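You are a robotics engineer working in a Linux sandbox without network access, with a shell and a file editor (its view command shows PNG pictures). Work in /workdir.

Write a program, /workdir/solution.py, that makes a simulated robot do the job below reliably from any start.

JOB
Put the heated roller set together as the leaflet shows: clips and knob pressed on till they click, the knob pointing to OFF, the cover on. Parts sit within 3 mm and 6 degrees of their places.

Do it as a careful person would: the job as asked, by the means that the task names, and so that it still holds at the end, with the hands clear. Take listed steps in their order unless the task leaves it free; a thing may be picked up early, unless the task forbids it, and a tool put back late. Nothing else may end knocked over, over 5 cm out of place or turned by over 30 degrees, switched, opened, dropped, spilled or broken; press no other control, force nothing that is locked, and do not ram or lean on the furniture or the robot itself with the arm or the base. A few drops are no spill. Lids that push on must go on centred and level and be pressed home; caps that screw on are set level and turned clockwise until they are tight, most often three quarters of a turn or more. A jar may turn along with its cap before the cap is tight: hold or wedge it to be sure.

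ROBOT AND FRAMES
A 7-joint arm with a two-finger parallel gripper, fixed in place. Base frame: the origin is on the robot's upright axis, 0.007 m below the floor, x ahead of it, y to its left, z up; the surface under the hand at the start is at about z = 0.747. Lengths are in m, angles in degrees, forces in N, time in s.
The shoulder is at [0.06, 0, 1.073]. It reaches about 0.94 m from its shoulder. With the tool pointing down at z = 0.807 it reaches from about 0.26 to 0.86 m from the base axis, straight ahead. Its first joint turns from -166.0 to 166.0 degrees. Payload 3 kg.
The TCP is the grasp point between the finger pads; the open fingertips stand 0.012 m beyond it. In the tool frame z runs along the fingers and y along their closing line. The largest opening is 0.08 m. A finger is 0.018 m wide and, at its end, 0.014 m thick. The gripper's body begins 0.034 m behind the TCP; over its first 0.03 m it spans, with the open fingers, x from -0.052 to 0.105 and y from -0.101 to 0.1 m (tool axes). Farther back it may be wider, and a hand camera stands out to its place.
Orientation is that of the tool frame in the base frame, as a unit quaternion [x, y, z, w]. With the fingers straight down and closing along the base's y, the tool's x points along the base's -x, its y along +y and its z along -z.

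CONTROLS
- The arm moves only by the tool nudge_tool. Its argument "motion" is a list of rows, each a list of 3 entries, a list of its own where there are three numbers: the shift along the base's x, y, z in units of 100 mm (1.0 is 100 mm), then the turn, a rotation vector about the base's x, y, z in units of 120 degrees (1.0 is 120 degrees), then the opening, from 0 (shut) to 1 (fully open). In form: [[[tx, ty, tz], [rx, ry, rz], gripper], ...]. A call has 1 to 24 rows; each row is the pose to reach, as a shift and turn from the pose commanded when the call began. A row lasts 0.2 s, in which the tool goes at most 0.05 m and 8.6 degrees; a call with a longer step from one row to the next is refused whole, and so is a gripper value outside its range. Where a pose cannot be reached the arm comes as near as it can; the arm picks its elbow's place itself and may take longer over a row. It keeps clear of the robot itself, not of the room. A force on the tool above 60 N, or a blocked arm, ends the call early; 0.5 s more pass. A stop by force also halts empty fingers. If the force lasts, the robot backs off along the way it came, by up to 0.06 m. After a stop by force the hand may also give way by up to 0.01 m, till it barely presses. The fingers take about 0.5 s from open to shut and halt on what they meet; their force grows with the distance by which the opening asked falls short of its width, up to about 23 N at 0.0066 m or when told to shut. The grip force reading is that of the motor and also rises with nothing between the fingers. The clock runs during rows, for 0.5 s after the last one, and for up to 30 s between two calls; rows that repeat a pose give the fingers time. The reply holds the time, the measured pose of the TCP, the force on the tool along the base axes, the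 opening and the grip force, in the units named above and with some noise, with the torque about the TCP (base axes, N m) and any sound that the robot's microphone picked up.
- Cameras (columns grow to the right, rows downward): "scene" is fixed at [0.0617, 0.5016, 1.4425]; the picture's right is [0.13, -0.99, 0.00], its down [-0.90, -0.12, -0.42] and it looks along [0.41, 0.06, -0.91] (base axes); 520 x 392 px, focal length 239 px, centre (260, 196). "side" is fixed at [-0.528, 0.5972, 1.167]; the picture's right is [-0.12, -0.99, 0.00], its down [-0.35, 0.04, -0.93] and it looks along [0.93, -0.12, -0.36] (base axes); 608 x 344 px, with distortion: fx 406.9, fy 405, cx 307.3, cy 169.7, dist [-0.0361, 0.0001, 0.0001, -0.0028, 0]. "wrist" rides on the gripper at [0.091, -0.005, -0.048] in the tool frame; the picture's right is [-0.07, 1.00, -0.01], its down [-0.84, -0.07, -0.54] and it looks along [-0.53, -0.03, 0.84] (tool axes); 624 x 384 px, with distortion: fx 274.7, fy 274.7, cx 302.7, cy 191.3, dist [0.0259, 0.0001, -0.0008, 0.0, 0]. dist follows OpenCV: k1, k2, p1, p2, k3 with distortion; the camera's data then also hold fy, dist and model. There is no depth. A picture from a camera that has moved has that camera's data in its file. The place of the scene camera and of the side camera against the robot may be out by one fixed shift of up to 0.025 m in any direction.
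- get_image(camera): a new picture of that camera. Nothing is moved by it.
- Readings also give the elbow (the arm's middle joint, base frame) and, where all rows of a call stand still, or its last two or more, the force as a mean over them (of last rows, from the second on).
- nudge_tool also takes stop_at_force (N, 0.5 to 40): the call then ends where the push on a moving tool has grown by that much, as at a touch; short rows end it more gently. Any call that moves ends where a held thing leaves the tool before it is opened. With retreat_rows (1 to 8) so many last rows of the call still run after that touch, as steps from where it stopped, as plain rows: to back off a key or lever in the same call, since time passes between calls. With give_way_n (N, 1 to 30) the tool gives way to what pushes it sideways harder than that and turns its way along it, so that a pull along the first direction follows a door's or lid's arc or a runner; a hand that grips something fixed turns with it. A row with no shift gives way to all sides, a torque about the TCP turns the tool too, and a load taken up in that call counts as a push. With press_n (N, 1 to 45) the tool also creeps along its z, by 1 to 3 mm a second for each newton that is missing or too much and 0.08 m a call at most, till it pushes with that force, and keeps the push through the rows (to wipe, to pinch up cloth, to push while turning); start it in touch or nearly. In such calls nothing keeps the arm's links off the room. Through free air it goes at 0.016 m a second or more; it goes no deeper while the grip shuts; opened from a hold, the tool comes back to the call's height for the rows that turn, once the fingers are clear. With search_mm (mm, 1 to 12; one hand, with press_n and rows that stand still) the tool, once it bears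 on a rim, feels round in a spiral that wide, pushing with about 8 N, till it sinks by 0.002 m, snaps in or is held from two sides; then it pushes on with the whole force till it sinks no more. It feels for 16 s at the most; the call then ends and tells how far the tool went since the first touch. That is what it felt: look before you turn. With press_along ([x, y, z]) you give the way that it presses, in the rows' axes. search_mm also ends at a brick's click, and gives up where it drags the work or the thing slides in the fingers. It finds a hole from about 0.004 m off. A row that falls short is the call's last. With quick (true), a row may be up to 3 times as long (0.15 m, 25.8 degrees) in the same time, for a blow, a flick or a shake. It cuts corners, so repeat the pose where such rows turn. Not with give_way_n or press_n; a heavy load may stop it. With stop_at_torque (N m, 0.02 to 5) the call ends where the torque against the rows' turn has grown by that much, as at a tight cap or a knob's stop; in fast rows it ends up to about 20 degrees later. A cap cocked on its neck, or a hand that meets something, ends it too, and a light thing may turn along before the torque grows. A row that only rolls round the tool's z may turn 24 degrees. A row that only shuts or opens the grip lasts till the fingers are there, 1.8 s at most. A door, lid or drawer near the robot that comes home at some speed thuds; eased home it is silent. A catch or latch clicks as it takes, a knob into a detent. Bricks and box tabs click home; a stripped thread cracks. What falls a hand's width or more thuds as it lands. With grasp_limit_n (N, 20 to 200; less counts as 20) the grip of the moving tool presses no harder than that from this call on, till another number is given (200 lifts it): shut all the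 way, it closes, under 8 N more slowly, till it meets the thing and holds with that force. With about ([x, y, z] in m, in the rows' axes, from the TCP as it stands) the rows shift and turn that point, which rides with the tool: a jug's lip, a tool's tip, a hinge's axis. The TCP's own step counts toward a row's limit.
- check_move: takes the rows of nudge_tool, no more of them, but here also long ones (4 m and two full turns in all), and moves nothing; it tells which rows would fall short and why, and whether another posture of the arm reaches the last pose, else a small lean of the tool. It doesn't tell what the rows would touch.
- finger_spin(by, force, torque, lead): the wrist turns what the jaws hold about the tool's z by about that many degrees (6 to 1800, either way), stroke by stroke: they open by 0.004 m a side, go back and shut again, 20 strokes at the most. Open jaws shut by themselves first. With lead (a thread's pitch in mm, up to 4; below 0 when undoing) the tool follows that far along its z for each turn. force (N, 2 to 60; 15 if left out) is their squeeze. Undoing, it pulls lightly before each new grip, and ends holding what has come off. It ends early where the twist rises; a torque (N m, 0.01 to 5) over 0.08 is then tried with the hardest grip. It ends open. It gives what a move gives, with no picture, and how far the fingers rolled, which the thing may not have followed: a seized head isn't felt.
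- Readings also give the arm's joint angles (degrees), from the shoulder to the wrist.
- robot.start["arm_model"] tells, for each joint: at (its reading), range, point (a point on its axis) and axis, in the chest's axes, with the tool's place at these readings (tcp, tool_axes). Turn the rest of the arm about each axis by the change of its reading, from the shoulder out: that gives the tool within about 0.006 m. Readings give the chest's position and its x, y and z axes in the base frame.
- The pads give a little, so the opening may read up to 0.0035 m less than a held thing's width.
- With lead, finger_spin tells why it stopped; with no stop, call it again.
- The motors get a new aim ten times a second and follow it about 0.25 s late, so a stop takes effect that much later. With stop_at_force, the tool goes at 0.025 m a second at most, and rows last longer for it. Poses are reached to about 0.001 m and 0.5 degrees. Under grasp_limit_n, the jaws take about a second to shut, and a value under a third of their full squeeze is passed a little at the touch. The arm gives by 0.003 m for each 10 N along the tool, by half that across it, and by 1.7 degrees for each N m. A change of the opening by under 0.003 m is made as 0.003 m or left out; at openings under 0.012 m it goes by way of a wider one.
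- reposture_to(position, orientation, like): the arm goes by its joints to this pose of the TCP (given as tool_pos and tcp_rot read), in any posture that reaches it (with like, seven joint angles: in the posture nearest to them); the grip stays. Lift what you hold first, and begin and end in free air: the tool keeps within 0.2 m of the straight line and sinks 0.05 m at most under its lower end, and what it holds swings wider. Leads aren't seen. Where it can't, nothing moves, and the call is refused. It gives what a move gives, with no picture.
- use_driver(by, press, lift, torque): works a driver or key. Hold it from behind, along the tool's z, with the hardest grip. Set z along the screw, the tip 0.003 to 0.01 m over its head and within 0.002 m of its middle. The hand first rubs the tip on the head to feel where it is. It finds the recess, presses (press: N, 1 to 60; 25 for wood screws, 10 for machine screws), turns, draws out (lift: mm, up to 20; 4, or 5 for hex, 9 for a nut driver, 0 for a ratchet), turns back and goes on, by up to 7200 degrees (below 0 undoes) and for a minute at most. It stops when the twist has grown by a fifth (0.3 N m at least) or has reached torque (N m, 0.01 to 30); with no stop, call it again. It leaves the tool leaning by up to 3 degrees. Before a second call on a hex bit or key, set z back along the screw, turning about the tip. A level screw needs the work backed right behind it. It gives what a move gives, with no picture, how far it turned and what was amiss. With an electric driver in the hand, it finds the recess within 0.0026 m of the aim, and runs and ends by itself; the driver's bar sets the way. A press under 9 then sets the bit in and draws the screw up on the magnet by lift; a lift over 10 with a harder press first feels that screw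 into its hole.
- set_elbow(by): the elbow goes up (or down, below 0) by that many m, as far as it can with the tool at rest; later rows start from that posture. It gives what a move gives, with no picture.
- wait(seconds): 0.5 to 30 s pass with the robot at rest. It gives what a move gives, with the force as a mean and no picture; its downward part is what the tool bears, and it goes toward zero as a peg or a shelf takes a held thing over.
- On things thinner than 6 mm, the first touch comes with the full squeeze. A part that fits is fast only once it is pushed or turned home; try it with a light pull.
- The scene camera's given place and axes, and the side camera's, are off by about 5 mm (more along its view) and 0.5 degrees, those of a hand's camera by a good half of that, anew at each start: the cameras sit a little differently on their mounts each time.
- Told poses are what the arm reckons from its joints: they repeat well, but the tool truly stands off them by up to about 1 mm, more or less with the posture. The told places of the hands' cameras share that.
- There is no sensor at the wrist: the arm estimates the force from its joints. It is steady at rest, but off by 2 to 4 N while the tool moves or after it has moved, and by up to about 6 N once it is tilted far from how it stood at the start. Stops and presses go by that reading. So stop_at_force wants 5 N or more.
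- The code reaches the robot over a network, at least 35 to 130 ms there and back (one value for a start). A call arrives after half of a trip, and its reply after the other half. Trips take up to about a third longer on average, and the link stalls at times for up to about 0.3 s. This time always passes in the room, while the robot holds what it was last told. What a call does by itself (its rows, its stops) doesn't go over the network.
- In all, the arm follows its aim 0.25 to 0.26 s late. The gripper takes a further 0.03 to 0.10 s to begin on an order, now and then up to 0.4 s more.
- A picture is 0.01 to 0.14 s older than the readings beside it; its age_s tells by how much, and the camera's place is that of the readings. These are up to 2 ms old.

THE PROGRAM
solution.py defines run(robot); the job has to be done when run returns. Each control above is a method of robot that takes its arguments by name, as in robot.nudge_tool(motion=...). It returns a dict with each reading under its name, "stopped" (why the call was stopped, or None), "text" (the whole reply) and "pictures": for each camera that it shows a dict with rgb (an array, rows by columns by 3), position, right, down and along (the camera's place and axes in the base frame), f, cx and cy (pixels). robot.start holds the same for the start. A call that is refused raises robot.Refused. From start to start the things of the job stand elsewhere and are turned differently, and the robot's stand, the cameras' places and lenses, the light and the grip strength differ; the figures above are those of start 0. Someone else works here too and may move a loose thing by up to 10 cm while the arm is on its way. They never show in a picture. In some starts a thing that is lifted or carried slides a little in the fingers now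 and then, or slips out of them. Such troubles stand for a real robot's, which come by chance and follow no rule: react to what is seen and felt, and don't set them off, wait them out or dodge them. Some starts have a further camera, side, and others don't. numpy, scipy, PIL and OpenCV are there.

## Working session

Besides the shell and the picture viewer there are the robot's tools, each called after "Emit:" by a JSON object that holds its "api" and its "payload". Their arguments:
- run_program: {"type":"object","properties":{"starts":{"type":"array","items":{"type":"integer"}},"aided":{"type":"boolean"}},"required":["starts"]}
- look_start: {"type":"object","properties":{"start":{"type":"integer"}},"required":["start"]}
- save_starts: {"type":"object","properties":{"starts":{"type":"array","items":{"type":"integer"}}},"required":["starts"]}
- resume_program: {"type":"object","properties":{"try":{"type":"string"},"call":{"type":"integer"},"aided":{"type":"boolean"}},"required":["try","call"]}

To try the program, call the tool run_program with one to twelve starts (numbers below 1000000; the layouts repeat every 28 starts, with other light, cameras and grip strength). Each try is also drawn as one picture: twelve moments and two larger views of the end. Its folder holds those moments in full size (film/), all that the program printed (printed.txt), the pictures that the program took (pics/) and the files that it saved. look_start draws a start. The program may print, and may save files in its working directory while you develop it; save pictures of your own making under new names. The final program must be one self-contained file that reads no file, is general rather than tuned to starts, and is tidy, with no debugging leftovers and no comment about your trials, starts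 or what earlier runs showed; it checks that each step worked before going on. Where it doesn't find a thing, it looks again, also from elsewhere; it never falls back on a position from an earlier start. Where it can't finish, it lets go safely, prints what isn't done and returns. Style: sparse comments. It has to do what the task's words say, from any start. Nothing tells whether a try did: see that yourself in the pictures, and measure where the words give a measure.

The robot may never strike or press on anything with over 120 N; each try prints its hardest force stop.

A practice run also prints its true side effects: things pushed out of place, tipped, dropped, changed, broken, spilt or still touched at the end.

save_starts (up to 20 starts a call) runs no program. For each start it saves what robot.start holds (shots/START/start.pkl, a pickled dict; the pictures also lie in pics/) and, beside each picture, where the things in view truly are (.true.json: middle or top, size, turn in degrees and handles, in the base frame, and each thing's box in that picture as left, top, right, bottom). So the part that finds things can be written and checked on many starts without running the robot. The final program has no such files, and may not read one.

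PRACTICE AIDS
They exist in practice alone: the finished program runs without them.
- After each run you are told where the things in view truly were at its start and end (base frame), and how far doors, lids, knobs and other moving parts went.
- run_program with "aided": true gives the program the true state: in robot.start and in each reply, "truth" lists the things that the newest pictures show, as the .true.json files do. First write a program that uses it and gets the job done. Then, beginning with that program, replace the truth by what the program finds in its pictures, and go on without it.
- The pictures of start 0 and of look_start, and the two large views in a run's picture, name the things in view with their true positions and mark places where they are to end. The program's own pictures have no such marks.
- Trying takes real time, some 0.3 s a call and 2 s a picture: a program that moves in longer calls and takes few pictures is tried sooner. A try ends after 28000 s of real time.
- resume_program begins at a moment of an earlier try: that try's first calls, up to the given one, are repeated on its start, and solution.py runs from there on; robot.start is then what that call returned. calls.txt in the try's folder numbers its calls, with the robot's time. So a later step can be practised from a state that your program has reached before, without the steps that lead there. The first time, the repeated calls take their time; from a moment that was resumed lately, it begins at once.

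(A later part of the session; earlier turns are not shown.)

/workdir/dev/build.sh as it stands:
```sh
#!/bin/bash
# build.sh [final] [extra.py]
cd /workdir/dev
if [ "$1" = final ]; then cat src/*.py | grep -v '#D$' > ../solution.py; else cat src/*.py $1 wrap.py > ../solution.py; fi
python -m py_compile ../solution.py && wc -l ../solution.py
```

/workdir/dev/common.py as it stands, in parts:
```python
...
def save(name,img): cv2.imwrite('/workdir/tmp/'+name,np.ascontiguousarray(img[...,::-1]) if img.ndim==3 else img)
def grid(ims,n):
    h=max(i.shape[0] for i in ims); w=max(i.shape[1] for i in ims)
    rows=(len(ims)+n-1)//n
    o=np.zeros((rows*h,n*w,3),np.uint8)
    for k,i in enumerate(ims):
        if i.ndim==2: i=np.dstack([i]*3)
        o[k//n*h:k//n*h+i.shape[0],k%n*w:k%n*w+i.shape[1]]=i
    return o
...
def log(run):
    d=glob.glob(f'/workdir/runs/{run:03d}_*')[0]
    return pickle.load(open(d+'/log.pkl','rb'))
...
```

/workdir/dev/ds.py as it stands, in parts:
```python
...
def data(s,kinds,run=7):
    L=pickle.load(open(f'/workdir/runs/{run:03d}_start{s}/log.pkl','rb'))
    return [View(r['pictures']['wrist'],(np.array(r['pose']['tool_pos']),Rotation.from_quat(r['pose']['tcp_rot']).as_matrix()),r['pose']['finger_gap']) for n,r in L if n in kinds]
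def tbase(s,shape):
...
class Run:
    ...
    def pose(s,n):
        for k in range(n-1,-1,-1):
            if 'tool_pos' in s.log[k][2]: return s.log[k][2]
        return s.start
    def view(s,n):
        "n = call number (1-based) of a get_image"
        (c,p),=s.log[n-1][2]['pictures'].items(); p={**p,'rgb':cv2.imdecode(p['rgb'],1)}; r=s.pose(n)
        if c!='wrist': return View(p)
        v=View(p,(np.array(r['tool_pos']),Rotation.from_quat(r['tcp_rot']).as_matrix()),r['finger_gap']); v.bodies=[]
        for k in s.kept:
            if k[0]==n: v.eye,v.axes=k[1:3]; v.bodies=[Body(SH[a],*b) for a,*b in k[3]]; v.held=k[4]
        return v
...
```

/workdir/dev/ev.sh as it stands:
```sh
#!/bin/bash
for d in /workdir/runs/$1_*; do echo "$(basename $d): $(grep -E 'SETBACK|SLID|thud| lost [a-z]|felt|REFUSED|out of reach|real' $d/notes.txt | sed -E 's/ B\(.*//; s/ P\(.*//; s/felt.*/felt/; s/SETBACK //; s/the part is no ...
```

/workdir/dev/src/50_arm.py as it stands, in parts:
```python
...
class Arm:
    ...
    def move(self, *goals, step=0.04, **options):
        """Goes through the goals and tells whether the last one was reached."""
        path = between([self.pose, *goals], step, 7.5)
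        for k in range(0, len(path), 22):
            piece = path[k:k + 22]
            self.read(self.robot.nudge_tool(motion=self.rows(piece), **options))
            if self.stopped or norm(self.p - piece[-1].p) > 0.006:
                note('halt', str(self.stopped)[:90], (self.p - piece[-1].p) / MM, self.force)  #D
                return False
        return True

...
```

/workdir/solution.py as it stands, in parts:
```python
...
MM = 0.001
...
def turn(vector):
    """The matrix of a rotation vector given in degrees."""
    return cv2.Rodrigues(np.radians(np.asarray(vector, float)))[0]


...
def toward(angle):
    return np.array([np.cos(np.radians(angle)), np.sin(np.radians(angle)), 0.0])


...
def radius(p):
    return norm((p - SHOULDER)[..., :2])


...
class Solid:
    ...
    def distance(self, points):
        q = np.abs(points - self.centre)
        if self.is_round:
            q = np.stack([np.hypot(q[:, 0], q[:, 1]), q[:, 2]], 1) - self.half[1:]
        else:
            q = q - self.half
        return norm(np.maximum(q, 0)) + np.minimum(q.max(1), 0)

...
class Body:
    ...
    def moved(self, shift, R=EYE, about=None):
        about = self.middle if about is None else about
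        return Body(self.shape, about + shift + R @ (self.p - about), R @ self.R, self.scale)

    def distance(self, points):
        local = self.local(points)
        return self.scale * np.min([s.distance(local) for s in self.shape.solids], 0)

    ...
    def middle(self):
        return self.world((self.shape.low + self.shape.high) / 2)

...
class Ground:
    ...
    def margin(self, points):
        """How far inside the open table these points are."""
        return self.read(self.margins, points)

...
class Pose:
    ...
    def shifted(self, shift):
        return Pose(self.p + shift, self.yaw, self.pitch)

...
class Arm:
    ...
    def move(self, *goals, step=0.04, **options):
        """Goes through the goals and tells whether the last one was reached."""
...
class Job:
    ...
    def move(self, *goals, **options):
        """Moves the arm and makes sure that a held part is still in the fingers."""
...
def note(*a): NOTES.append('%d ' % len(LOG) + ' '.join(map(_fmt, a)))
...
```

Emit:
{"api": "run_program", "payload": {"starts": [105,106,107,110,111,116,118,119,121,122,123,126]}}

```text
start 105: the program ran to its end; ended at 812 s after 501 calls; force stops 0; side effects: none; picture: runs/021_start105/film.png
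truly, at the start (base frame, m): plum roller base middle [0.658, 0.275, 0.781], turned -77.0 degrees; pink set roller middle [0.433, 0.373, 0.773], turned 165.0 degrees; blue set roller middle [0.342, 0.474, 0.773], turned 142.0 degrees; pink set roller middle [0.505, 0.482, 0.773], turned 165.0 degrees; pink set roller middle [0.585, 0.555, 0.773], turned -50.0 degrees; yellow set roller middle [0.47, 0.201, 0.773], turned 100.0 degrees; blue set roller middle [0.67, 0.477, 0.773], turned 125.0 degrees; yellow set roller middle [0.603, 0.046, 0.773], turned -22.0 degrees; blue set roller middle [0.361, 0.433, 0.773], turned -97.0 degrees; yellow set roller middle [0.611, 0.466, 0.773], turned -24.0 degrees; clear roller cover middle [0.835, 0.04, 0.791], turned 3.0 degrees; teal claw clip middle [0.824, 0.303, 0.753], turned -149.0 degrees; teal claw clip middle [0.492, 0.132, 0.753], turned -82.0 degrees; teal claw clip middle [0.652, -0.119, 0.753], turned -46.0 degrees; teal claw clip middle [0.665, -0.027, 0.753], turned -152.0 degrees; cream heat knob middle [0.54, 0.13, 0.75], turned -14.0 degrees
truly, at the end (base frame, m): plum roller base middle [0.658, 0.275, 0.781], turned -77.0 degrees; pink set roller middle [0.689, 0.368, 0.808], turned 163.0 degrees; blue set roller middle [0.666, 0.231, 0.808], turned 81.0 degrees; pink set roller middle [0.715, 0.259, 0.808], turned 148.0 degrees; pink set roller middle [0.727, 0.205, 0.808], turned -52.0 degrees; yellow set roller middle [0.656, 0.275, 0.808], turned -172.0 degrees; blue set roller middle [0.702, 0.314, 0.808], turned 123.0 degrees; yellow set roller middle [0.676, 0.186, 0.808], turned 6.0 degrees; blue set roller middle [0.645, 0.319, 0.808], turned -128.0 degrees; yellow set roller middle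 [0.635, 0.363, 0.808], turned -116.0 degrees; clear roller cover middle [0.682, 0.281, 0.82], turned 103.0 degrees; teal claw clip middle [0.583, 0.309, 0.788], turned -77.0 degrees; teal claw clip middle [0.573, 0.35, 0.788], turned 103.0 degrees; teal claw clip middle [0.602, 0.227, 0.788], turned 103.0 degrees; teal claw clip middle [0.592, 0.268, 0.788], turned 103.0 degrees; cream heat knob middle [0.616, 0.171, 0.781], turned -77.0 degrees
The roller set is put together.

start 106: the program ran to its end; ended at 671 s after 453 calls; force stops 0; side effects: none; picture: runs/021_start106/film.png
truly, at the start (base frame, m): plum roller base middle [0.555, 0.396, 0.771], turned 79.0 degrees; pink set roller middle [0.019, 0.634, 0.764], turned 48.0 degrees; blue set roller middle [0.198, 0.653, 0.764], turned 10.0 degrees; pink set roller middle [0.454, 0.616, 0.764], turned -119.0 degrees; pink set roller middle [0.196, 0.844, 0.764], turned 53.0 degrees; yellow set roller middle [0.238, 0.726, 0.764], turned 78.0 degrees; blue set roller middle [0.209, 0.518, 0.764], turned 74.0 degrees; yellow set roller middle [0.27, 0.359, 0.764], turned 27.0 degrees; blue set roller middle [0.107, 0.541, 0.764], turned 137.0 degrees; yellow set roller middle [0.449, 0.197, 0.764], turned 106.0 degrees; clear roller cover middle [0.811, 0.199, 0.781], turned -100.0 degrees; teal claw clip middle [0.323, 0.307, 0.744], turned 19.0 degrees; teal claw clip middle [0.367, 0.204, 0.744], turned -113.0 degrees; teal claw clip middle [0.616, 0.09, 0.744], turned -146.0 degrees; teal claw clip middle [0.706, 0.015, 0.744], turned 65.0 degrees; cream heat knob middle [0.52, 0.129, 0.742], turned -54.0 degrees
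truly, at the end (base frame, m): plum roller base middle [0.555, 0.395, 0.771], turned 79.0 degrees; pink set roller middle [0.49, 0.326, 0.798], turned -9.0 degrees; blue set roller middle [0.549, 0.352, 0.798], turned -46.0 degrees; pink set roller middle [0.522, 0.484, 0.798], turned -130.0 degrees; pink set roller middle [0.511, 0.432, 0.798], turned 26.0 degrees; yellow set roller middle [0.54, 0.309, 0.798], turned 110.0 degrees; blue set roller middle [0.565, 0.437, 0.798], turned 123.0 degrees; yellow set roller middle [0.557, 0.394, 0.798], turned 61.0 degrees; blue set roller middle [0.501, 0.379, 0.798], turned 140.0 degrees; yellow set roller middle [0.574, 0.481, 0.798], turned 95.0 degrees; clear roller cover middle [0.532, 0.4, 0.809], turned -101.0 degrees; teal claw clip middle [0.624, 0.416, 0.779], turned 79.0 degrees; teal claw clip middle [0.608, 0.335, 0.779], turned 79.0 degrees; teal claw clip middle [0.616, 0.375, 0.779], turned -101.0 degrees; teal claw clip middle [0.6, 0.295, 0.779], turned 79.0 degrees; cream heat knob middle [0.633, 0.471, 0.772], turned 78.0 degrees
The roller set is put together.

start 107: the program ran to its end; ended at 808 s after 497 calls; force stops 0; side effects: none; picture: runs/021_start107/film.png
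truly, at the start (base frame, m): plum roller base middle [0.775, 0.153, 0.767], turned -70.0 degrees; pink set roller middle [0.592, 0.183, 0.759], turned 52.0 degrees; blue set roller middle [0.631, 0.426, 0.759], turned -90.0 degrees; pink set roller middle [0.566, 0.291, 0.759], turned 42.0 degrees; pink set roller middle [0.667, 0.337, 0.759], turned 20.0 degrees; yellow set roller middle [0.711, 0.588, 0.759], turned 72.0 degrees; blue set roller middle [0.775, 0.375, 0.759], turned -155.0 degrees; yellow set roller middle [0.578, 0.49, 0.759], turned -137.0 degrees; blue set roller middle [0.542, 0.11, 0.759], turned -48.0 degrees; yellow set roller middle [0.452, 0.394, 0.759], turned 43.0 degrees; clear roller cover middle [0.875, -0.156, 0.777], turned 93.0 degrees; teal claw clip middle [0.519, 0.157, 0.74], turned -90.0 degrees; teal claw clip middle [0.77, -0.227, 0.74], turned -113.0 degrees; teal claw clip middle [0.636, -0.325, 0.74], turned 32.0 degrees; teal claw clip middle [0.59, -0.265, 0.74], turned -92.0 degrees; cream heat knob middle [0.701, -0.081, 0.738], turned 5.0 degrees
truly, at the end (base frame, m): plum roller base middle [0.775, 0.153, 0.767], turned -70.0 degrees; pink set roller middle [0.85, 0.094, 0.794], turned 26.0 degrees; blue set roller middle [0.759, 0.193, 0.794], turned -101.0 degrees; pink set roller middle [0.796, 0.246, 0.794], turned 32.0 degrees; pink set roller middle [0.831, 0.145, 0.794], turned 40.0 degrees; yellow set roller middle [0.744, 0.235, 0.794], turned 13.0 degrees; blue set roller middle [0.814, 0.195, 0.794], turned 91.0 degrees; yellow set roller middle [0.802, 0.07, 0.794], turned -131.0 degrees; blue set roller middle [0.788, 0.111, 0.794], turned -58.0 degrees; yellow set roller middle [0.773,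 0.152, 0.794], turned -57.0 degrees; clear roller cover middle [0.799, 0.16, 0.805], turned 110.0 degrees; teal claw clip middle [0.727, 0.1, 0.774], turned 109.0 degrees; teal claw clip middle [0.713, 0.139, 0.774], turned -71.0 degrees; teal claw clip middle [0.686, 0.216, 0.774], turned -70.0 degrees; teal claw clip middle [0.699, 0.177, 0.774], turned -71.0 degrees; cream heat knob middle [0.747, 0.048, 0.767], turned -71.0 degrees
The roller set is put together.

start 110: the program ran to its end; ended at 871 s after 533 calls; force stops 0; side effects: none; picture: runs/021_start110/film.png
truly, at the start (base frame, m): plum roller base middle [0.483, 0.354, 0.767], turned -46.0 degrees; pink set roller middle [0.32, 0.318, 0.76], turned 46.0 degrees; blue set roller middle [0.197, 0.514, 0.76], turned -108.0 degrees; pink set roller middle [0.08, 0.552, 0.76], turned -150.0 degrees; pink set roller middle [0.254, 0.457, 0.76], turned -71.0 degrees; yellow set roller middle [0.349, 0.212, 0.76], turned -125.0 degrees; blue set roller middle [0.236, 0.275, 0.76], turned -142.0 degrees; yellow set roller middle [0.31, 0.561, 0.76], turned 64.0 degrees; blue set roller middle [0.373, 0.752, 0.76], turned -112.0 degrees; yellow set roller middle [0.295, 0.265, 0.76], turned 168.0 degrees; clear roller cover middle [0.756, 0.034, 0.777], turned -106.0 degrees; teal claw clip middle [0.442, 0.158, 0.74], turned -25.0 degrees; teal claw clip middle [0.469, 0.002, 0.74], turned -92.0 degrees; teal claw clip middle [0.641, 0.184, 0.74], turned 111.0 degrees; teal claw clip middle [0.376, 0.256, 0.74], turned 113.0 degrees; cream heat knob middle [0.485, 0.106, 0.738], turned -58.0 degrees
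truly, at the end (base frame, m): plum roller base middle [0.482, 0.354, 0.767], turned -46.0 degrees; pink set roller middle [0.575, 0.329, 0.794], turned 89.0 degrees; blue set roller middle [0.511, 0.321, 0.794], turned -153.0 degrees; pink set roller middle [0.463, 0.447, 0.794], turned 178.0 degrees; pink set roller middle [0.537, 0.369, 0.794], turned -73.0 degrees; yellow set roller middle [0.542, 0.289, 0.794], turned -96.0 degrees; blue set roller middle [0.5, 0.409, 0.794], turned -99.0 degrees; yellow set roller middle [0.481, 0.352, 0.794], turned -42.0 degrees; blue set roller middle [0.45, 0.384, 0.794], turned -127.0 degrees; yellow set roller middle [0.42, 0.416, 0.794], turned 91.0 degrees; clear roller cover middle [0.501, 0.37, 0.805], turned -46.0 degrees; teal claw clip middle [0.374, 0.375, 0.775], turned 135.0 degrees; teal claw clip middle [0.403, 0.345, 0.775], turned 134.0 degrees; teal claw clip middle [0.431, 0.315, 0.775], turned -46.0 degrees; teal claw clip middle [0.46, 0.285, 0.775], turned -46.0 degrees; cream heat knob middle [0.5, 0.246, 0.768], turned -47.0 degrees
The roller set is put together.

start 111: the program ran to its end; ended at 662 s after 434 calls; force stops 0; side effects: none; picture: runs/021_start111/film.png
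truly, at the start (base frame, m): plum roller base middle [0.552, 0.338, 0.78], turned -42.0 degrees; pink set roller middle [0.262, 0.66, 0.772], turned -72.0 degrees; blue set roller middle [0.324, 0.475, 0.772], turned -58.0 degrees; pink set roller middle [0.396, 0.218, 0.772], turned 162.0 degrees; pink set roller middle [0.583, 0.544, 0.772], turned -54.0 degrees; yellow set roller middle [0.396, 0.406, 0.772], turned -11.0 degrees; blue set roller middle [0.449, 0.672, 0.772], turned -167.0 degrees; yellow set roller middle [0.64, 0.463, 0.772], turned -123.0 degrees; blue set roller middle [0.462, 0.516, 0.772], turned -125.0 degrees; yellow set roller middle [0.377, 0.65, 0.772], turned 80.0 degrees; clear roller cover middle [0.76, 0.052, 0.79], turned 20.0 degrees; teal claw clip middle [0.33, 0.315, 0.752], turned 65.0 degrees; teal claw clip middle [0.654, 0.182, 0.752], turned 45.0 degrees; teal claw clip middle [0.465, 0.167, 0.752], turned 94.0 degrees; teal claw clip middle [0.758, -0.176, 0.752], turned 177.0 degrees; cream heat knob middle [0.561, 0.13, 0.75], turned -20.0 degrees
truly, at the end (base frame, m): plum roller base middle [0.552, 0.338, 0.78], turned -42.0 degrees; pink set roller middle [0.524, 0.432, 0.807], turned -99.0 degrees; blue set roller middle [0.585, 0.307, 0.807], turned -85.0 degrees; pink set roller middle [0.649, 0.322, 0.807], turned 151.0 degrees; pink set roller middle [0.608, 0.358, 0.807], turned -21.0 degrees; yellow set roller middle [0.551, 0.337, 0.807], turned -97.0 degrees; blue set roller middle [0.517, 0.366, 0.807], turned 167.0 degrees; yellow set roller middle [0.618, 0.277, 0.807], turned 137.0 degrees; blue set roller middle [0.566, 0.395, 0.807], turned -106.0 degrees; yellow set roller middle [0.484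, 0.397, 0.807], turned -7.0 degrees; clear roller cover middle [0.568, 0.357, 0.819], turned 139.0 degrees; teal claw clip middle [0.472, 0.322, 0.787], turned 138.0 degrees; teal claw clip middle [0.503, 0.294, 0.787], turned 139.0 degrees; teal claw clip middle [0.535, 0.266, 0.787], turned 139.0 degrees; teal claw clip middle [0.44, 0.35, 0.787], turned 138.0 degrees; cream heat knob middle [0.579, 0.23, 0.78], turned -43.0 degrees
The roller set is put together.

start 116: the program ran to its end; ended at 784 s after 489 calls; force stops 0; side effects: none; picture: runs/021_start116/film.png
truly, at the start (base frame, m): plum roller base middle [0.614, 0.439, 0.776], turned -32.0 degrees; pink set roller middle [0.418, 0.385, 0.768], turned 173.0 degrees; blue set roller middle [0.482, 0.575, 0.768], turned 87.0 degrees; pink set roller middle [0.459, 0.228, 0.768], turned -81.0 degrees; pink set roller middle [0.476, 0.323, 0.768], turned 5.0 degrees; yellow set roller middle [0.363, 0.432, 0.768], turned 121.0 degrees; blue set roller middle [0.391, 0.789, 0.768], turned 133.0 degrees; yellow set roller middle [0.21, 0.514, 0.768], turned -91.0 degrees; blue set roller middle [0.461, 0.624, 0.768], turned 116.0 degrees; yellow set roller middle [0.366, 0.529, 0.768], turned 126.0 degrees; clear roller cover middle [0.805, 0.203, 0.787], turned -91.0 degrees; teal claw clip middle [0.853, 0.038, 0.748], turned -28.0 degrees; teal claw clip middle [0.37, 0.356, 0.748], turned 158.0 degrees; teal claw clip middle [0.579, 0.108, 0.748], turned -88.0 degrees; teal claw clip middle [0.706, 0.003, 0.748], turned -113.0 degrees; cream heat knob middle [0.527, 0.172, 0.746], turned 144.0 degrees
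truly, at the end (base frame, m): plum roller base middle [0.614, 0.439, 0.776], turned -32.0 degrees; pink set roller middle [0.666, 0.468, 0.804], turned 125.0 degrees; blue set roller middle [0.619, 0.498, 0.804], turned 99.0 degrees; pink set roller middle [0.571, 0.528, 0.804], turned -54.0 degrees; pink set roller middle [0.715, 0.438, 0.804], turned -8.0 degrees; yellow set roller middle [0.691, 0.388, 0.804], turned 148.0 degrees; blue set roller middle [0.575, 0.461, 0.804], turned 115.0 degrees; yellow set roller middle [0.536, 0.486, 0.804], turned -168.0 degrees; blue set roller middle [0.652, 0.412, 0.804], turned 99.0 degrees; yellow set roller middle [0.613, 0.436, 0.804], turned 48.0 degrees; clear roller cover middle [0.628, 0.46, 0.816], turned -32.0 degrees; teal claw clip middle [0.5, 0.433, 0.784], turned 148.0 degrees; teal claw clip middle [0.609, 0.364, 0.784], turned 148.0 degrees; teal claw clip middle [0.573, 0.387, 0.784], turned -33.0 degrees; teal claw clip middle [0.536, 0.41, 0.784], turned 147.0 degrees; cream heat knob middle [0.659, 0.334, 0.777], turned -33.0 degrees
The roller set is put together.

start 118: the program ran to its end; ended at 660 s after 407 calls; force stops 0; side effects: none; picture: runs/021_start118/film.png
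truly, at the start (base frame, m): plum roller base middle [0.544, 0.378, 0.785], turned 150.0 degrees; pink set roller middle [0.127, 0.695, 0.777], turned -29.0 degrees; blue set roller middle [0.113, 0.623, 0.777], turned 27.0 degrees; pink set roller middle [0.251, 0.492, 0.777], turned -9.0 degrees; pink set roller middle [0.184, 0.552, 0.777], turned 3.0 degrees; yellow set roller middle [0.304, 0.575, 0.777], turned 27.0 degrees; blue set roller middle [0.239, 0.626, 0.777], turned 77.0 degrees; yellow set roller middle [0.368, 0.269, 0.777], turned 119.0 degrees; blue set roller middle [0.256, 0.691, 0.777], turned -48.0 degrees; yellow set roller middle [0.3, 0.823, 0.777], turned -94.0 degrees; clear roller cover middle [0.722, 0.105, 0.795], turned 116.0 degrees; teal claw clip middle [0.469, 0.068, 0.758], turned -31.0 degrees; teal claw clip middle [0.482, 0.214, 0.758], turned -77.0 degrees; teal claw clip middle [0.614, -0.065, 0.758], turned 90.0 degrees; teal claw clip middle [0.419, 0.192, 0.758], turned 107.0 degrees; cream heat knob middle [0.346, 0.332, 0.756], turned 67.0 degrees
truly, at the end (base frame, m): plum roller base middle [0.544, 0.378, 0.785], turned 150.0 degrees; pink set roller middle [0.447, 0.376, 0.812], turned -29.0 degrees; blue set roller middle [0.542, 0.32, 0.812], turned -63.0 degrees; pink set roller middle [0.589, 0.293, 0.812], turned -55.0 degrees; pink set roller middle [0.495, 0.349, 0.812], turned -27.0 degrees; yellow set roller middle [0.545, 0.38, 0.812], turned -64.0 degrees; blue set roller middle [0.583, 0.358, 0.812], turned 44.0 degrees; yellow set roller middle [0.621, 0.335, 0.812], turned 73.0 degrees; blue set roller middle [0.507, 0.402, 0.812], turned -78.0 degrees; yellow set roller middle [0.469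, 0.425, 0.812], turned 131.0 degrees; clear roller cover middle [0.532, 0.358, 0.823], turned 150.0 degrees; teal claw clip middle [0.583, 0.43, 0.792], turned 150.0 degrees; teal claw clip middle [0.654, 0.388, 0.792], turned -30.0 degrees; teal claw clip middle [0.547, 0.451, 0.792], turned -31.0 degrees; teal claw clip middle [0.618, 0.409, 0.792], turned 150.0 degrees; cream heat knob middle [0.498, 0.477, 0.786], turned 150.0 degrees
The roller set is put together.

start 119: the program ran to its end; ended at 623 s after 427 calls; force stops 0; side effects: none; picture: runs/021_start119/film.png
truly, at the start (base frame, m): plum roller base middle [0.57, 0.46, 0.789], turned -58.0 degrees; pink set roller middle [0.341, 0.409, 0.78], turned 51.0 degrees; blue set roller middle [0.438, 0.691, 0.78], turned 123.0 degrees; pink set roller middle [0.261, 0.474, 0.78], turned 53.0 degrees; pink set roller middle [0.403, 0.638, 0.78], turned 123.0 degrees; yellow set roller middle [0.476, 0.638, 0.78], turned -31.0 degrees; blue set roller middle [0.337, 0.32, 0.78], turned 33.0 degrees; yellow set roller middle [0.185, 0.514, 0.78], turned -87.0 degrees; blue set roller middle [0.259, 0.65, 0.78], turned 113.0 degrees; yellow set roller middle [0.393, 0.725, 0.78], turned -163.0 degrees; clear roller cover middle [0.804, 0.244, 0.799], turned 159.0 degrees; teal claw clip middle [0.383, 0.347, 0.76], turned -117.0 degrees; teal claw clip middle [0.401, 0.268, 0.76], turned -42.0 degrees; teal claw clip middle [0.598, 0.124, 0.76], turned -106.0 degrees; teal claw clip middle [0.675, 0.054, 0.76], turned -8.0 degrees; cream heat knob middle [0.505, 0.123, 0.757], turned -114.0 degrees
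truly, at the end (base frame, m): plum roller base middle [0.57, 0.46, 0.789], turned -58.0 degrees; pink set roller middle [0.571, 0.562, 0.817], turned 38.0 degrees; blue set roller middle [0.601, 0.513, 0.817], turned 110.0 degrees; pink set roller middle [0.661, 0.414, 0.817], turned 39.0 degrees; pink set roller middle [0.631, 0.463, 0.817], turned 95.0 degrees; yellow set roller middle [0.519, 0.538, 0.817], turned 62.0 degrees; blue set roller middle [0.544, 0.499, 0.817], turned 19.0 degrees; yellow set roller middle [0.617, 0.379, 0.817], turned -101.0 degrees; blue set roller middle [0.593, 0.419, 0.817], turned 68.0 degrees; yellow set roller middle [0.569, 0.459, 0.817], turned 76.0 degrees; clear roller cover middle [0.592, 0.474, 0.829], turned 122.0 degrees; teal claw clip middle [0.462, 0.506, 0.796], turned 122.0 degrees; teal claw clip middle [0.485, 0.468, 0.796], turned -58.0 degrees; teal claw clip middle [0.508, 0.431, 0.796], turned -59.0 degrees; teal claw clip middle [0.531, 0.394, 0.796], turned 122.0 degrees; cream heat knob middle [0.564, 0.344, 0.789], turned -59.0 degrees
The roller set is put together.

start 121: the program ran to its end; ended at 1134 s after 706 calls; force stops 0; side effects: none; picture: runs/021_start121/film.png
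truly, at the start (base frame, m): plum roller base middle [0.293, 0.546, 0.778], turned -13.0 degrees; pink set roller middle [0.036, 0.52, 0.77], turned 167.0 degrees; blue set roller middle [0.042, 0.672, 0.77], turned 38.0 degrees; pink set roller middle [0.119, 0.716, 0.77], turned 130.0 degrees; pink set roller middle [0.105, 0.629, 0.77], turned 86.0 degrees; yellow set roller middle [0.18, 0.379, 0.77], turned 149.0 degrees; blue set roller middle [0.374, 0.306, 0.77], turned 9.0 degrees; yellow set roller middle [-0.035, 0.597, 0.77], turned 154.0 degrees; blue set roller middle [-0.136, 0.512, 0.77], turned 148.0 degrees; yellow set roller middle [0.206, 0.34, 0.77], turned 147.0 degrees; clear roller cover middle [0.678, 0.54, 0.788], turned 33.0 degrees; teal claw clip middle [0.503, 0.616, 0.751], turned 64.0 degrees; teal claw clip middle [0.557, 0.348, 0.751], turned 82.0 degrees; teal claw clip middle [0.445, 0.291, 0.751], turned -42.0 degrees; teal claw clip middle [0.252, 0.413, 0.751], turned -114.0 degrees; cream heat knob middle [0.492, 0.436, 0.749], turned 56.0 degrees
truly, at the end (base frame, m): plum roller base middle [0.293, 0.546, 0.778], turned -13.0 degrees; pink set roller middle [0.33, 0.589, 0.805], turned 168.0 degrees; blue set roller middle [0.277, 0.601, 0.805], turned 55.0 degrees; pink set roller middle [0.224, 0.613, 0.805], turned -68.0 degrees; pink set roller middle [0.382, 0.577, 0.805], turned 59.0 degrees; yellow set roller middle [0.378, 0.526, 0.805], turned -179.0 degrees; blue set roller middle [0.335, 0.535, 0.805], turned 68.0 degrees; yellow set roller middle [0.207, 0.563, 0.805], turned 67.0 degrees; blue set roller middle [0.249, 0.553, 0.805], turned 122.0 degrees; yellow set roller middle [0.292, 0.545, 0.805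], turned 74.0 degrees; clear roller cover middle [0.298, 0.57, 0.816], turned -12.0 degrees; teal claw clip middle [0.232, 0.495, 0.785], turned 167.0 degrees; teal claw clip middle [0.192, 0.504, 0.785], turned -13.0 degrees; teal claw clip middle [0.272, 0.486, 0.785], turned 167.0 degrees; teal claw clip middle [0.312, 0.477, 0.785], turned 167.0 degrees; cream heat knob middle [0.367, 0.467, 0.779], turned -13.0 degrees
The roller set is put together.

start 122: the program ran to its end; ended at 800 s after 531 calls; force stops 0; side effects: none; picture: runs/021_start122/film.png
truly, at the start (base frame, m): plum roller base middle [0.438, 0.475, 0.779], turned 150.0 degrees; pink set roller middle [0.121, 0.405, 0.771], turned 101.0 degrees; blue set roller middle [0.053, 0.692, 0.771], turned -47.0 degrees; pink set roller middle [0.106, 0.546, 0.771], turned 110.0 degrees; pink set roller middle [0.353, 0.36, 0.771], turned 72.0 degrees; yellow set roller middle [0.115, 0.465, 0.771], turned 130.0 degrees; blue set roller middle [0.215, 0.539, 0.771], turned 56.0 degrees; yellow set roller middle [0.224, 0.448, 0.771], turned 5.0 degrees; blue set roller middle [0.109, 0.688, 0.771], turned 171.0 degrees; yellow set roller middle [0.253, 0.283, 0.771], turned -154.0 degrees; clear roller cover middle [0.76, 0.355, 0.789], turned -44.0 degrees; teal claw clip middle [0.363, 0.275, 0.752], turned -9.0 degrees; teal claw clip middle [0.573, 0.082, 0.752], turned -40.0 degrees; teal claw clip middle [0.572, 0.219, 0.752], turned -94.0 degrees; teal claw clip middle [0.426, 0.186, 0.752], turned -98.0 degrees; cream heat knob middle [0.712, 0.175, 0.749], turned -149.0 degrees
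truly, at the end (base frame, m): plum roller base middle [0.439, 0.475, 0.779], turned 150.0 degrees; pink set roller middle [0.389, 0.444, 0.806], turned 49.0 degrees; blue set roller middle [0.437, 0.417, 0.806], turned -137.0 degrees; pink set roller middle [0.342, 0.472, 0.806], turned 110.0 degrees; pink set roller middle [0.483, 0.39, 0.806], turned 57.0 degrees; yellow set roller middle [0.363, 0.521, 0.806], turned 130.0 degrees; blue set roller middle [0.477, 0.454, 0.806], turned 56.0 degrees; yellow set roller middle [0.516, 0.432, 0.806], turned -59.0 degrees; blue set roller middle [0.402, 0.498, 0.806], turned 95.0 degrees; yellow set roller middle [0.439, 0.476, 0.806], turned 74.0 degrees; clear roller cover middle [0.426, 0.454, 0.817], turned -30.0 degrees; teal claw clip middle [0.549, 0.484, 0.786], turned 150.0 degrees; teal claw clip middle [0.442, 0.547, 0.786], turned -31.0 degrees; teal claw clip middle [0.513, 0.505, 0.786], turned -31.0 degrees; teal claw clip middle [0.477, 0.526, 0.786], turned -29.0 degrees; cream heat knob middle [0.392, 0.574, 0.78], turned 149.0 degrees
The roller set is put together.

start 123: the program ran to its end; ended at 635 s after 435 calls; force stops 0; side effects: none; picture: runs/021_start123/film.png
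truly, at the start (base frame, m): plum roller base middle [0.543, 0.375, 0.77], turned -34.0 degrees; pink set roller middle [0.061, 0.526, 0.762], turned 176.0 degrees; blue set roller middle [0.484, 0.728, 0.762], turned 10.0 degrees; pink set roller middle [0.374, 0.54, 0.762], turned 22.0 degrees; pink set roller middle [0.292, 0.37, 0.762], turned 6.0 degrees; yellow set roller middle [0.464, 0.248, 0.762], turned 33.0 degrees; blue set roller middle [0.35, 0.642, 0.762], turned -59.0 degrees; yellow set roller middle [0.385, 0.445, 0.762], turned 50.0 degrees; blue set roller middle [0.305, 0.514, 0.762], turned 87.0 degrees; yellow set roller middle [0.529, 0.564, 0.762], turned -49.0 degrees; clear roller cover middle [0.767, 0.123, 0.781], turned 127.0 degrees; teal claw clip middle [0.427, 0.216, 0.741], turned 97.0 degrees; teal claw clip middle [0.667, -0.043, 0.741], turned 31.0 degrees; teal claw clip middle [0.329, 0.299, 0.741], turned 65.0 degrees; teal claw clip middle [0.623, 0.051, 0.741], turned 171.0 degrees; cream heat knob middle [0.56, 0.086, 0.739], turned 110.0 degrees
truly, at the end (base frame, m): plum roller base middle [0.543, 0.375, 0.77], turned -34.0 degrees; pink set roller middle [0.501, 0.468, 0.799], turned 143.0 degrees; blue set roller middle [0.503, 0.4, 0.799], turned 21.0 degrees; pink set roller middle [0.598, 0.404, 0.799], turned 49.0 degrees; pink set roller middle [0.645, 0.371, 0.799], turned -14.0 degrees; yellow set roller middle [0.619, 0.321, 0.799], turned 88.0 degrees; blue set roller middle [0.58, 0.347, 0.799], turned -92.0 degrees; yellow set roller middle [0.542, 0.373, 0.799], turned -29.0 degrees; blue set roller middle [0.549, 0.436, 0.799], turned 98.0 degrees; yellow set roller middle [0.464, 0.425, 0.799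], turned -82.0 degrees; clear roller cover middle [0.558, 0.397, 0.811], turned 146.0 degrees; teal claw clip middle [0.535, 0.299, 0.778], turned 147.0 degrees; teal claw clip middle [0.426, 0.372, 0.778], turned -33.0 degrees; teal claw clip middle [0.499, 0.323, 0.778], turned -34.0 degrees; teal claw clip middle [0.462, 0.348, 0.778], turned -34.0 degrees; cream heat knob middle [0.586, 0.267, 0.771], turned -33.0 degrees
The roller set is put together.

start 126: the program ran to its end; ended at 753 s after 483 calls; force stops 0; side effects: none; picture: runs/021_start126/film.png
truly, at the start (base frame, m): plum roller base middle [0.511, 0.486, 0.776], turned 173.0 degrees; pink set roller middle [0.224, 0.676, 0.768], turned -127.0 degrees; blue set roller middle [0.191, 0.44, 0.768], turned -88.0 degrees; pink set roller middle [0.11, 0.839, 0.768], turned -143.0 degrees; pink set roller middle [0.059, 0.73, 0.768], turned -94.0 degrees; yellow set roller middle [0.123, 0.586, 0.768], turned 28.0 degrees; blue set roller middle [0.305, 0.787, 0.768], turned -160.0 degrees; yellow set roller middle [0.266, 0.353, 0.768], turned 137.0 degrees; blue set roller middle [0.357, 0.623, 0.768], turned 172.0 degrees; yellow set roller middle [0.343, 0.521, 0.768], turned -86.0 degrees; clear roller cover middle [0.782, 0.278, 0.786], turned 142.0 degrees; teal claw clip middle [0.45, 0.297, 0.748], turned -135.0 degrees; teal claw clip middle [0.407, 0.239, 0.748], turned 83.0 degrees; teal claw clip middle [0.333, 0.332, 0.748], turned -127.0 degrees; teal claw clip middle [0.748, 0.124, 0.748], turned 23.0 degrees; cream heat knob middle [0.557, 0.152, 0.746], turned -26.0 degrees
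truly, at the end (base frame, m): plum roller base middle [0.481, 0.433, 0.776], turned 174.0 degrees; pink set roller middle [0.558, 0.373, 0.803], turned -163.0 degrees; blue set roller middle [0.503, 0.38, 0.803], turned -140.0 degrees; pink set roller middle [0.394, 0.391, 0.803], turned 139.0 degrees; pink set roller middle [0.448, 0.385, 0.803], turned -144.0 degrees; yellow set roller middle [0.393, 0.444, 0.803], turned 53.0 degrees; blue set roller middle [0.437, 0.439, 0.803], turned -151.0 degrees; yellow set roller middle [0.481, 0.436, 0.803], turned 86.0 degrees; blue set roller middle [0.526, 0.431, 0.803], turned 165.0 degrees; yellow set roller middle [0.569, 0.426, 0.803], turned -122.0 degrees; clear roller cover middle [0.479, 0.409, 0.814], turned 174.0 degrees; teal claw clip middle [0.578, 0.488, 0.783], turned 174.0 degrees; teal claw clip middle [0.495, 0.497, 0.783], turned -6.0 degrees; teal claw clip middle [0.537, 0.492, 0.783], turned -7.0 degrees; teal claw clip middle [0.454, 0.501, 0.783], turned -6.0 degrees; cream heat knob middle [0.397, 0.505, 0.776], turned 173.0 degrees
The roller set is put together.
```

```bash
cd /workdir; cp -r dev/src dev/src_021; dev/ev.sh 021 | cut -c1-520; grep -c snap runs/021_*/notes.txt | tr '\n' ' '; echo; grep -H drawn runs/01[469]_*/notes.txt runs/021_*/notes.txt | cut -c6-120; awk '$1<=75' runs/021_start126/notes.txt | grep -vE 'found|seated|held' | cut -c1-170
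```

```text
021_start105: 298 clip moved;312 clip DROP;345 HEARD thud;346 clip DROP;501 real 968 cpu 121;
021_start106: 453 real 840 cpu 92;
021_start107: 87 HEARD thud;88 blue roller DROP;122 SLID;221 SLID;432 knob the part could not be gripped;497 real 967 cpu 126;
021_start110: 37 pink roller DROP;252 HEARD thud;253 clip DROP;380 clip moved;475 knob the part could not be gripped;505 felt;533 real 1046 cpu 142;
021_start111: 208 SLID;215 clip moved;434 real 836 cpu 101;
021_start116: 39 pink roller DROP;57 SLID;211 clip DROP;386 SLID;393 clip moved;489 real 961 cpu 137;
021_start118: 207 SLID;407 real 825 cpu 94;
021_start119: 191 SLID;236 SLID;243 clip moved;287 SLID;294 clip moved;336 SLID;427 real 817 cpu 99;
021_start121: 52 HEARD thud;53 pink roller DROP;97 pink roller moved;104 HEARD thud;105 pink roller DROP;122 pink roller DROP;145 pink roller DROP;199 HEARD thud;200 blue roller DROP;209 lost clip 1.6 0.66;220 SLID;227 blue roller moved;237 SLID;244 blue roller moved;348 clip the part could not be gripped;359 out of reach;360 out of reach;361 out of reach;362 out of reach;363 out of reach;364 out of reach;378 out of reach;379 out of reach;380 out of reach;381 out of reach;382 out of reach;383 out of reach;557 HEARD
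021_start122: 54 pink roller DROP;156 yellow roller DROP;191 HEARD thud;192 yellow roller DROP;219 yellow roller moved;236 yellow roller moved;441 SLID;448 clip moved;531 real 1000 cpu 136;
021_start123: 247 clip moved;313 clip moved;435 real 784 cpu 92;
021_start126: 221 SLID;278 SLID;292 SLID;304 clip DROP;483 real 873 cpu 104;
runs/021_start105/notes.txt:5 runs/021_start106/notes.txt:5 runs/021_start107/notes.txt:5 runs/021_start110/notes.txt:5 runs/021_start111/notes.txt:5 runs/021_start116/notes.txt:5 runs/021_start118/notes.txt:5 runs/021_start119/notes.txt:5 runs/021_start121/notes.txt:5 runs/021_start122/notes.txt:5 runs/021_start123/notes.txt:5 runs/021_start126/notes.txt:5 
014_start16/notes.txt:334 drawn [-33.8 -22.1 1.3] [7.0 4.2 1.6]
019_start57/notes.txt:119 drawn [-33.4 -27.5 0.1] [1.6 2.4 2.0]
019_start68/notes.txt:189 drawn [-24.2 -31.1 2.8] [9.5 13.7 -0.3]
019_start72/notes.txt:346 drawn [-34.6 -22.5 0.9] [7.3 2.9 1.1]
17 coarse B(0.5121 0.4845 0.7725 t0 y173) 0.947 [0.003 0.001 0.001 0.024 0.288 0.020] 0.799
28 fine B(0.5112 0.4849 0.7618 t0 y173) 0.947 [0.001 0.002 0.011 0.061 0.376 -0.090] 0.129
46 coarse B(0.4809 0.4318 0.7725 t0 y174) 0.947 [0.004 0.001 0.001 -0.050 0.251 0.014] 0.861
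57 fine B(0.4810 0.4330 0.7750 t0 y174) 0.948 [0.003 0.003 -0.001 0.026 0.262 0.023] 0.859
58 plan pink roller B(0.2245 0.6767 0.7669 t0 y-0) P(r0.70 az76 z0.790 tw14 p0) 16 0 3 P(r0.62 az37 z0.827 tw17 p-0) None
63 gripped -0.8 [0.3 -1.0 -0.6] [-1.2 0.6 0.4]
70 lowered [0.2 -0.0 -0.0] [-2.6 4.0 -0.3]
75 plan pink roller B(0.0581 0.7301 0.7669 t0 y0) P(r0.73 az90 z0.790 tw15 p0) 16 0 3 P(r0.55 az45 z0.827 tw24 p-0) None
```

```bash
cd /workdir/dev; python - <<'EOF'
from ds import *
r=Run('021_start126')
ims=[]
for j in range(15,29):
    n,a,o=r.log[j]
    if n=='nudge_tool': print(j+1,len(a['motion']),o['tool_pos'],o['force'],str(o['stopped'])[:50],o.get('heard'))
    else:
        im=np.ascontiguousarray(cv2.resize(r.view(j+1).rgb.astype(np.uint8),None,fx=.65,fy=.65)[::-1,::-1]); cv2.putText(im,str(j+1),(5,20),0,.7,(255,255,0),2); ims.append(im)
save('a.png',grid(ims,3))
EOF
awk '$1>=330 && $1<=400' ../runs/021_start121/notes.txt | grep -vE 'press|seated|held|glimpsed' | cut -c1-170
```

```text
16 5 [0.6507, 0.1036, 1.0727] [-1.3, 0.2, 0.4] None None
18 22 [0.5273, 0.4366, 0.9124] [-0.9, -0.8, 0.0] None None
19 3 [0.5103, 0.4828, 0.8896] [-1.1, 2.2, 0.5] None None
21 11 [0.5316, 0.449, 0.8902] [-1.7, 0.7, -0.3] None None
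23 21 [0.51, 0.4824, 0.8897] [-1.4, 0.0, 0.5] None None
25 11 [0.5108, 0.482, 0.8909] [-0.6, 0.2, 0.8] None None
27 6 [0.4546, 0.4245, 0.8896] [-1.7, 0.4, 0.1] None None
29 5 [0.4023, 0.3648, 1.0732] [-0.8, 0.5, 1.2] None None
330 plan clip B(0.2522 0.4124 0.7508 t90 y-113) P(r0.45 az65 z0.755 tw2 p0) 16 0 3 P(r0.46 az96 z0.755 tw30 p-0) -2.61e-07
335 gripped 0.2 [-0.5 -0.4 -0.1] [1.0 0.8 1.6]
343 plan clip B(0.0101 0.4607 0.7508 t90 y-54) P(r0.46 az96 z0.757 tw-60 p22) 16 0 8 P(r0.46 az96 z0.761 tw20 p-55) -55
348 halt None [-0.5 -0.1 16.6] [0.9 0.6 2.0]
348 SETBACK clip the part could not be gripped
358 found clip 2.46 B(0.0106 0.4604 0.7508 t90 y-56)
359 out of reach P(r0.46 az96 z0.757 tw-62 p22) P(r0.46 az96 z0.761 tw20 p-55)
360 out of reach P(r0.46 az96 z0.757 tw-62 p22) P(r0.46 az96 z0.761 tw0 p-55)
361 out of reach P(r0.46 az96 z0.758 tw-62 p26) P(r0.46 az96 z0.760 tw20 p-55)
362 out of reach P(r0.46 az96 z0.758 tw-62 p26) P(r0.46 az96 z0.760 tw0 p-55)
363 out of reach P(r0.46 az96 z0.762 tw-62 p30) P(r0.46 az96 z0.759 tw20 p-55)
364 out of reach P(r0.46 az96 z0.762 tw-62 p30) P(r0.46 az96 z0.759 tw0 p-55)
365 plan clip B(0.0106 0.4604 0.7508 t90 y-56) P(r0.46 az96 z0.755 tw28 p0) 16 0 3 P(r0.46 az96 z0.755 tw30 p-0) -3.68e-07
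370 gripped 0.2 [0.1 0.2 -0.2] [0.3 -0.4 1.1]
378 out of reach P(r0.46 az96 z0.757 tw-60 p22) P(r0.46 az96 z0.761 tw20 p-55)
379 out of reach P(r0.46 az96 z0.757 tw-60 p22) P(r0.46 az96 z0.761 tw0 p-55)
380 out of reach P(r0.46 az96 z0.758 tw-60 p26) P(r0.46 az96 z0.760 tw20 p-55)
381 out of reach P(r0.46 az96 z0.758 tw-60 p26) P(r0.46 az96 z0.760 tw0 p-55)
382 out of reach P(r0.46 az96 z0.762 tw-60 p30) P(r0.46 az96 z0.759 tw20 p-55)
383 out of reach P(r0.46 az96 z0.762 tw-60 p30) P(r0.46 az96 z0.759 tw0 p-55)
384 plan clip B(0.0103 0.4599 0.7508 t90 y-54) P(r0.46 az96 z0.755 tw30 p0) 16 0 3 P(r0.52 az95 z0.755 tw30 p0) 5.43e-11
390 gripped 0.2 [-0.4 0.3 0.3] [-0.5 0.3 2.4]
398 plan clip B(0.0106 0.5208 0.7508 t90 y6) P(r0.52 az95 z0.757 tw0 p22) 16 0 7 P(r0.52 az95 z0.761 tw20 p-55) -55
```

View /workdir/tmp/a.png

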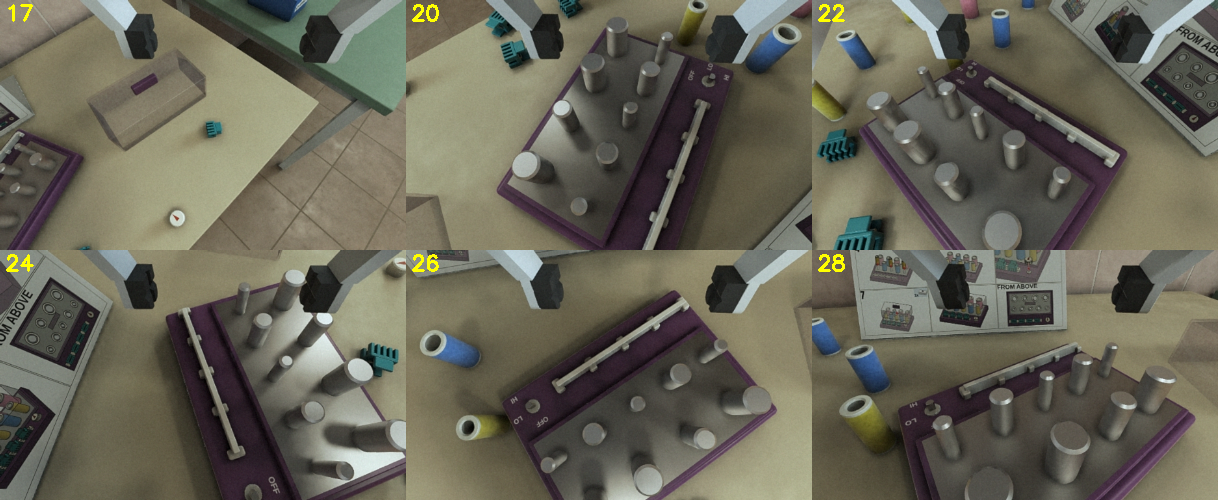

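```bash
cd /workdir/dev; cat > xbase.py <<'EOF'


_insert, _lower = Job.insert, Job.lower
def _shift(self):
    scene = self.scene
    if not hasattr(self, 'rng'): self.rng = np.random.default_rng(int(scene.base.p[0] * 1e6))
    for _ in range(200):
        d = toward(self.rng.uniform(0, 360)) * self.rng.uniform(.03, .1)
        b = scene.base.moved(d)
        if radius(b.p) < .7 and scene.ground.margin(b.p) > .13 and all(b.distance(q.middle[None]) > .02 for q in scene.loose): return d
    return 0 * Z
def _ins(self, seat):
    d = _shift(self)
    if self.rng.random() < .35:
        a = self.rng.uniform(-20, 20)
        self.scene.base = self.scene.base.moved(d, turn(Z * a)); note('SHIFTED', seat.shape.name, d / MM, a)
    return _insert(self, seat)
def _low(self, pose, lead, shape):
    if not hasattr(self, 'once'):
        self.once = d = _shift(self)
        self.move(self.arm.pose.shifted(d)); self.scene.base = self.scene.base.moved(d); pose = pose.shifted(d); note('SHIFTED late', d / MM)
    return _lower(self, pose, lead, shape)
Job.insert, Job.lower = _ins, _low
EOF
./build.sh xbase.py
```

```text
1769 ../solution.py
```

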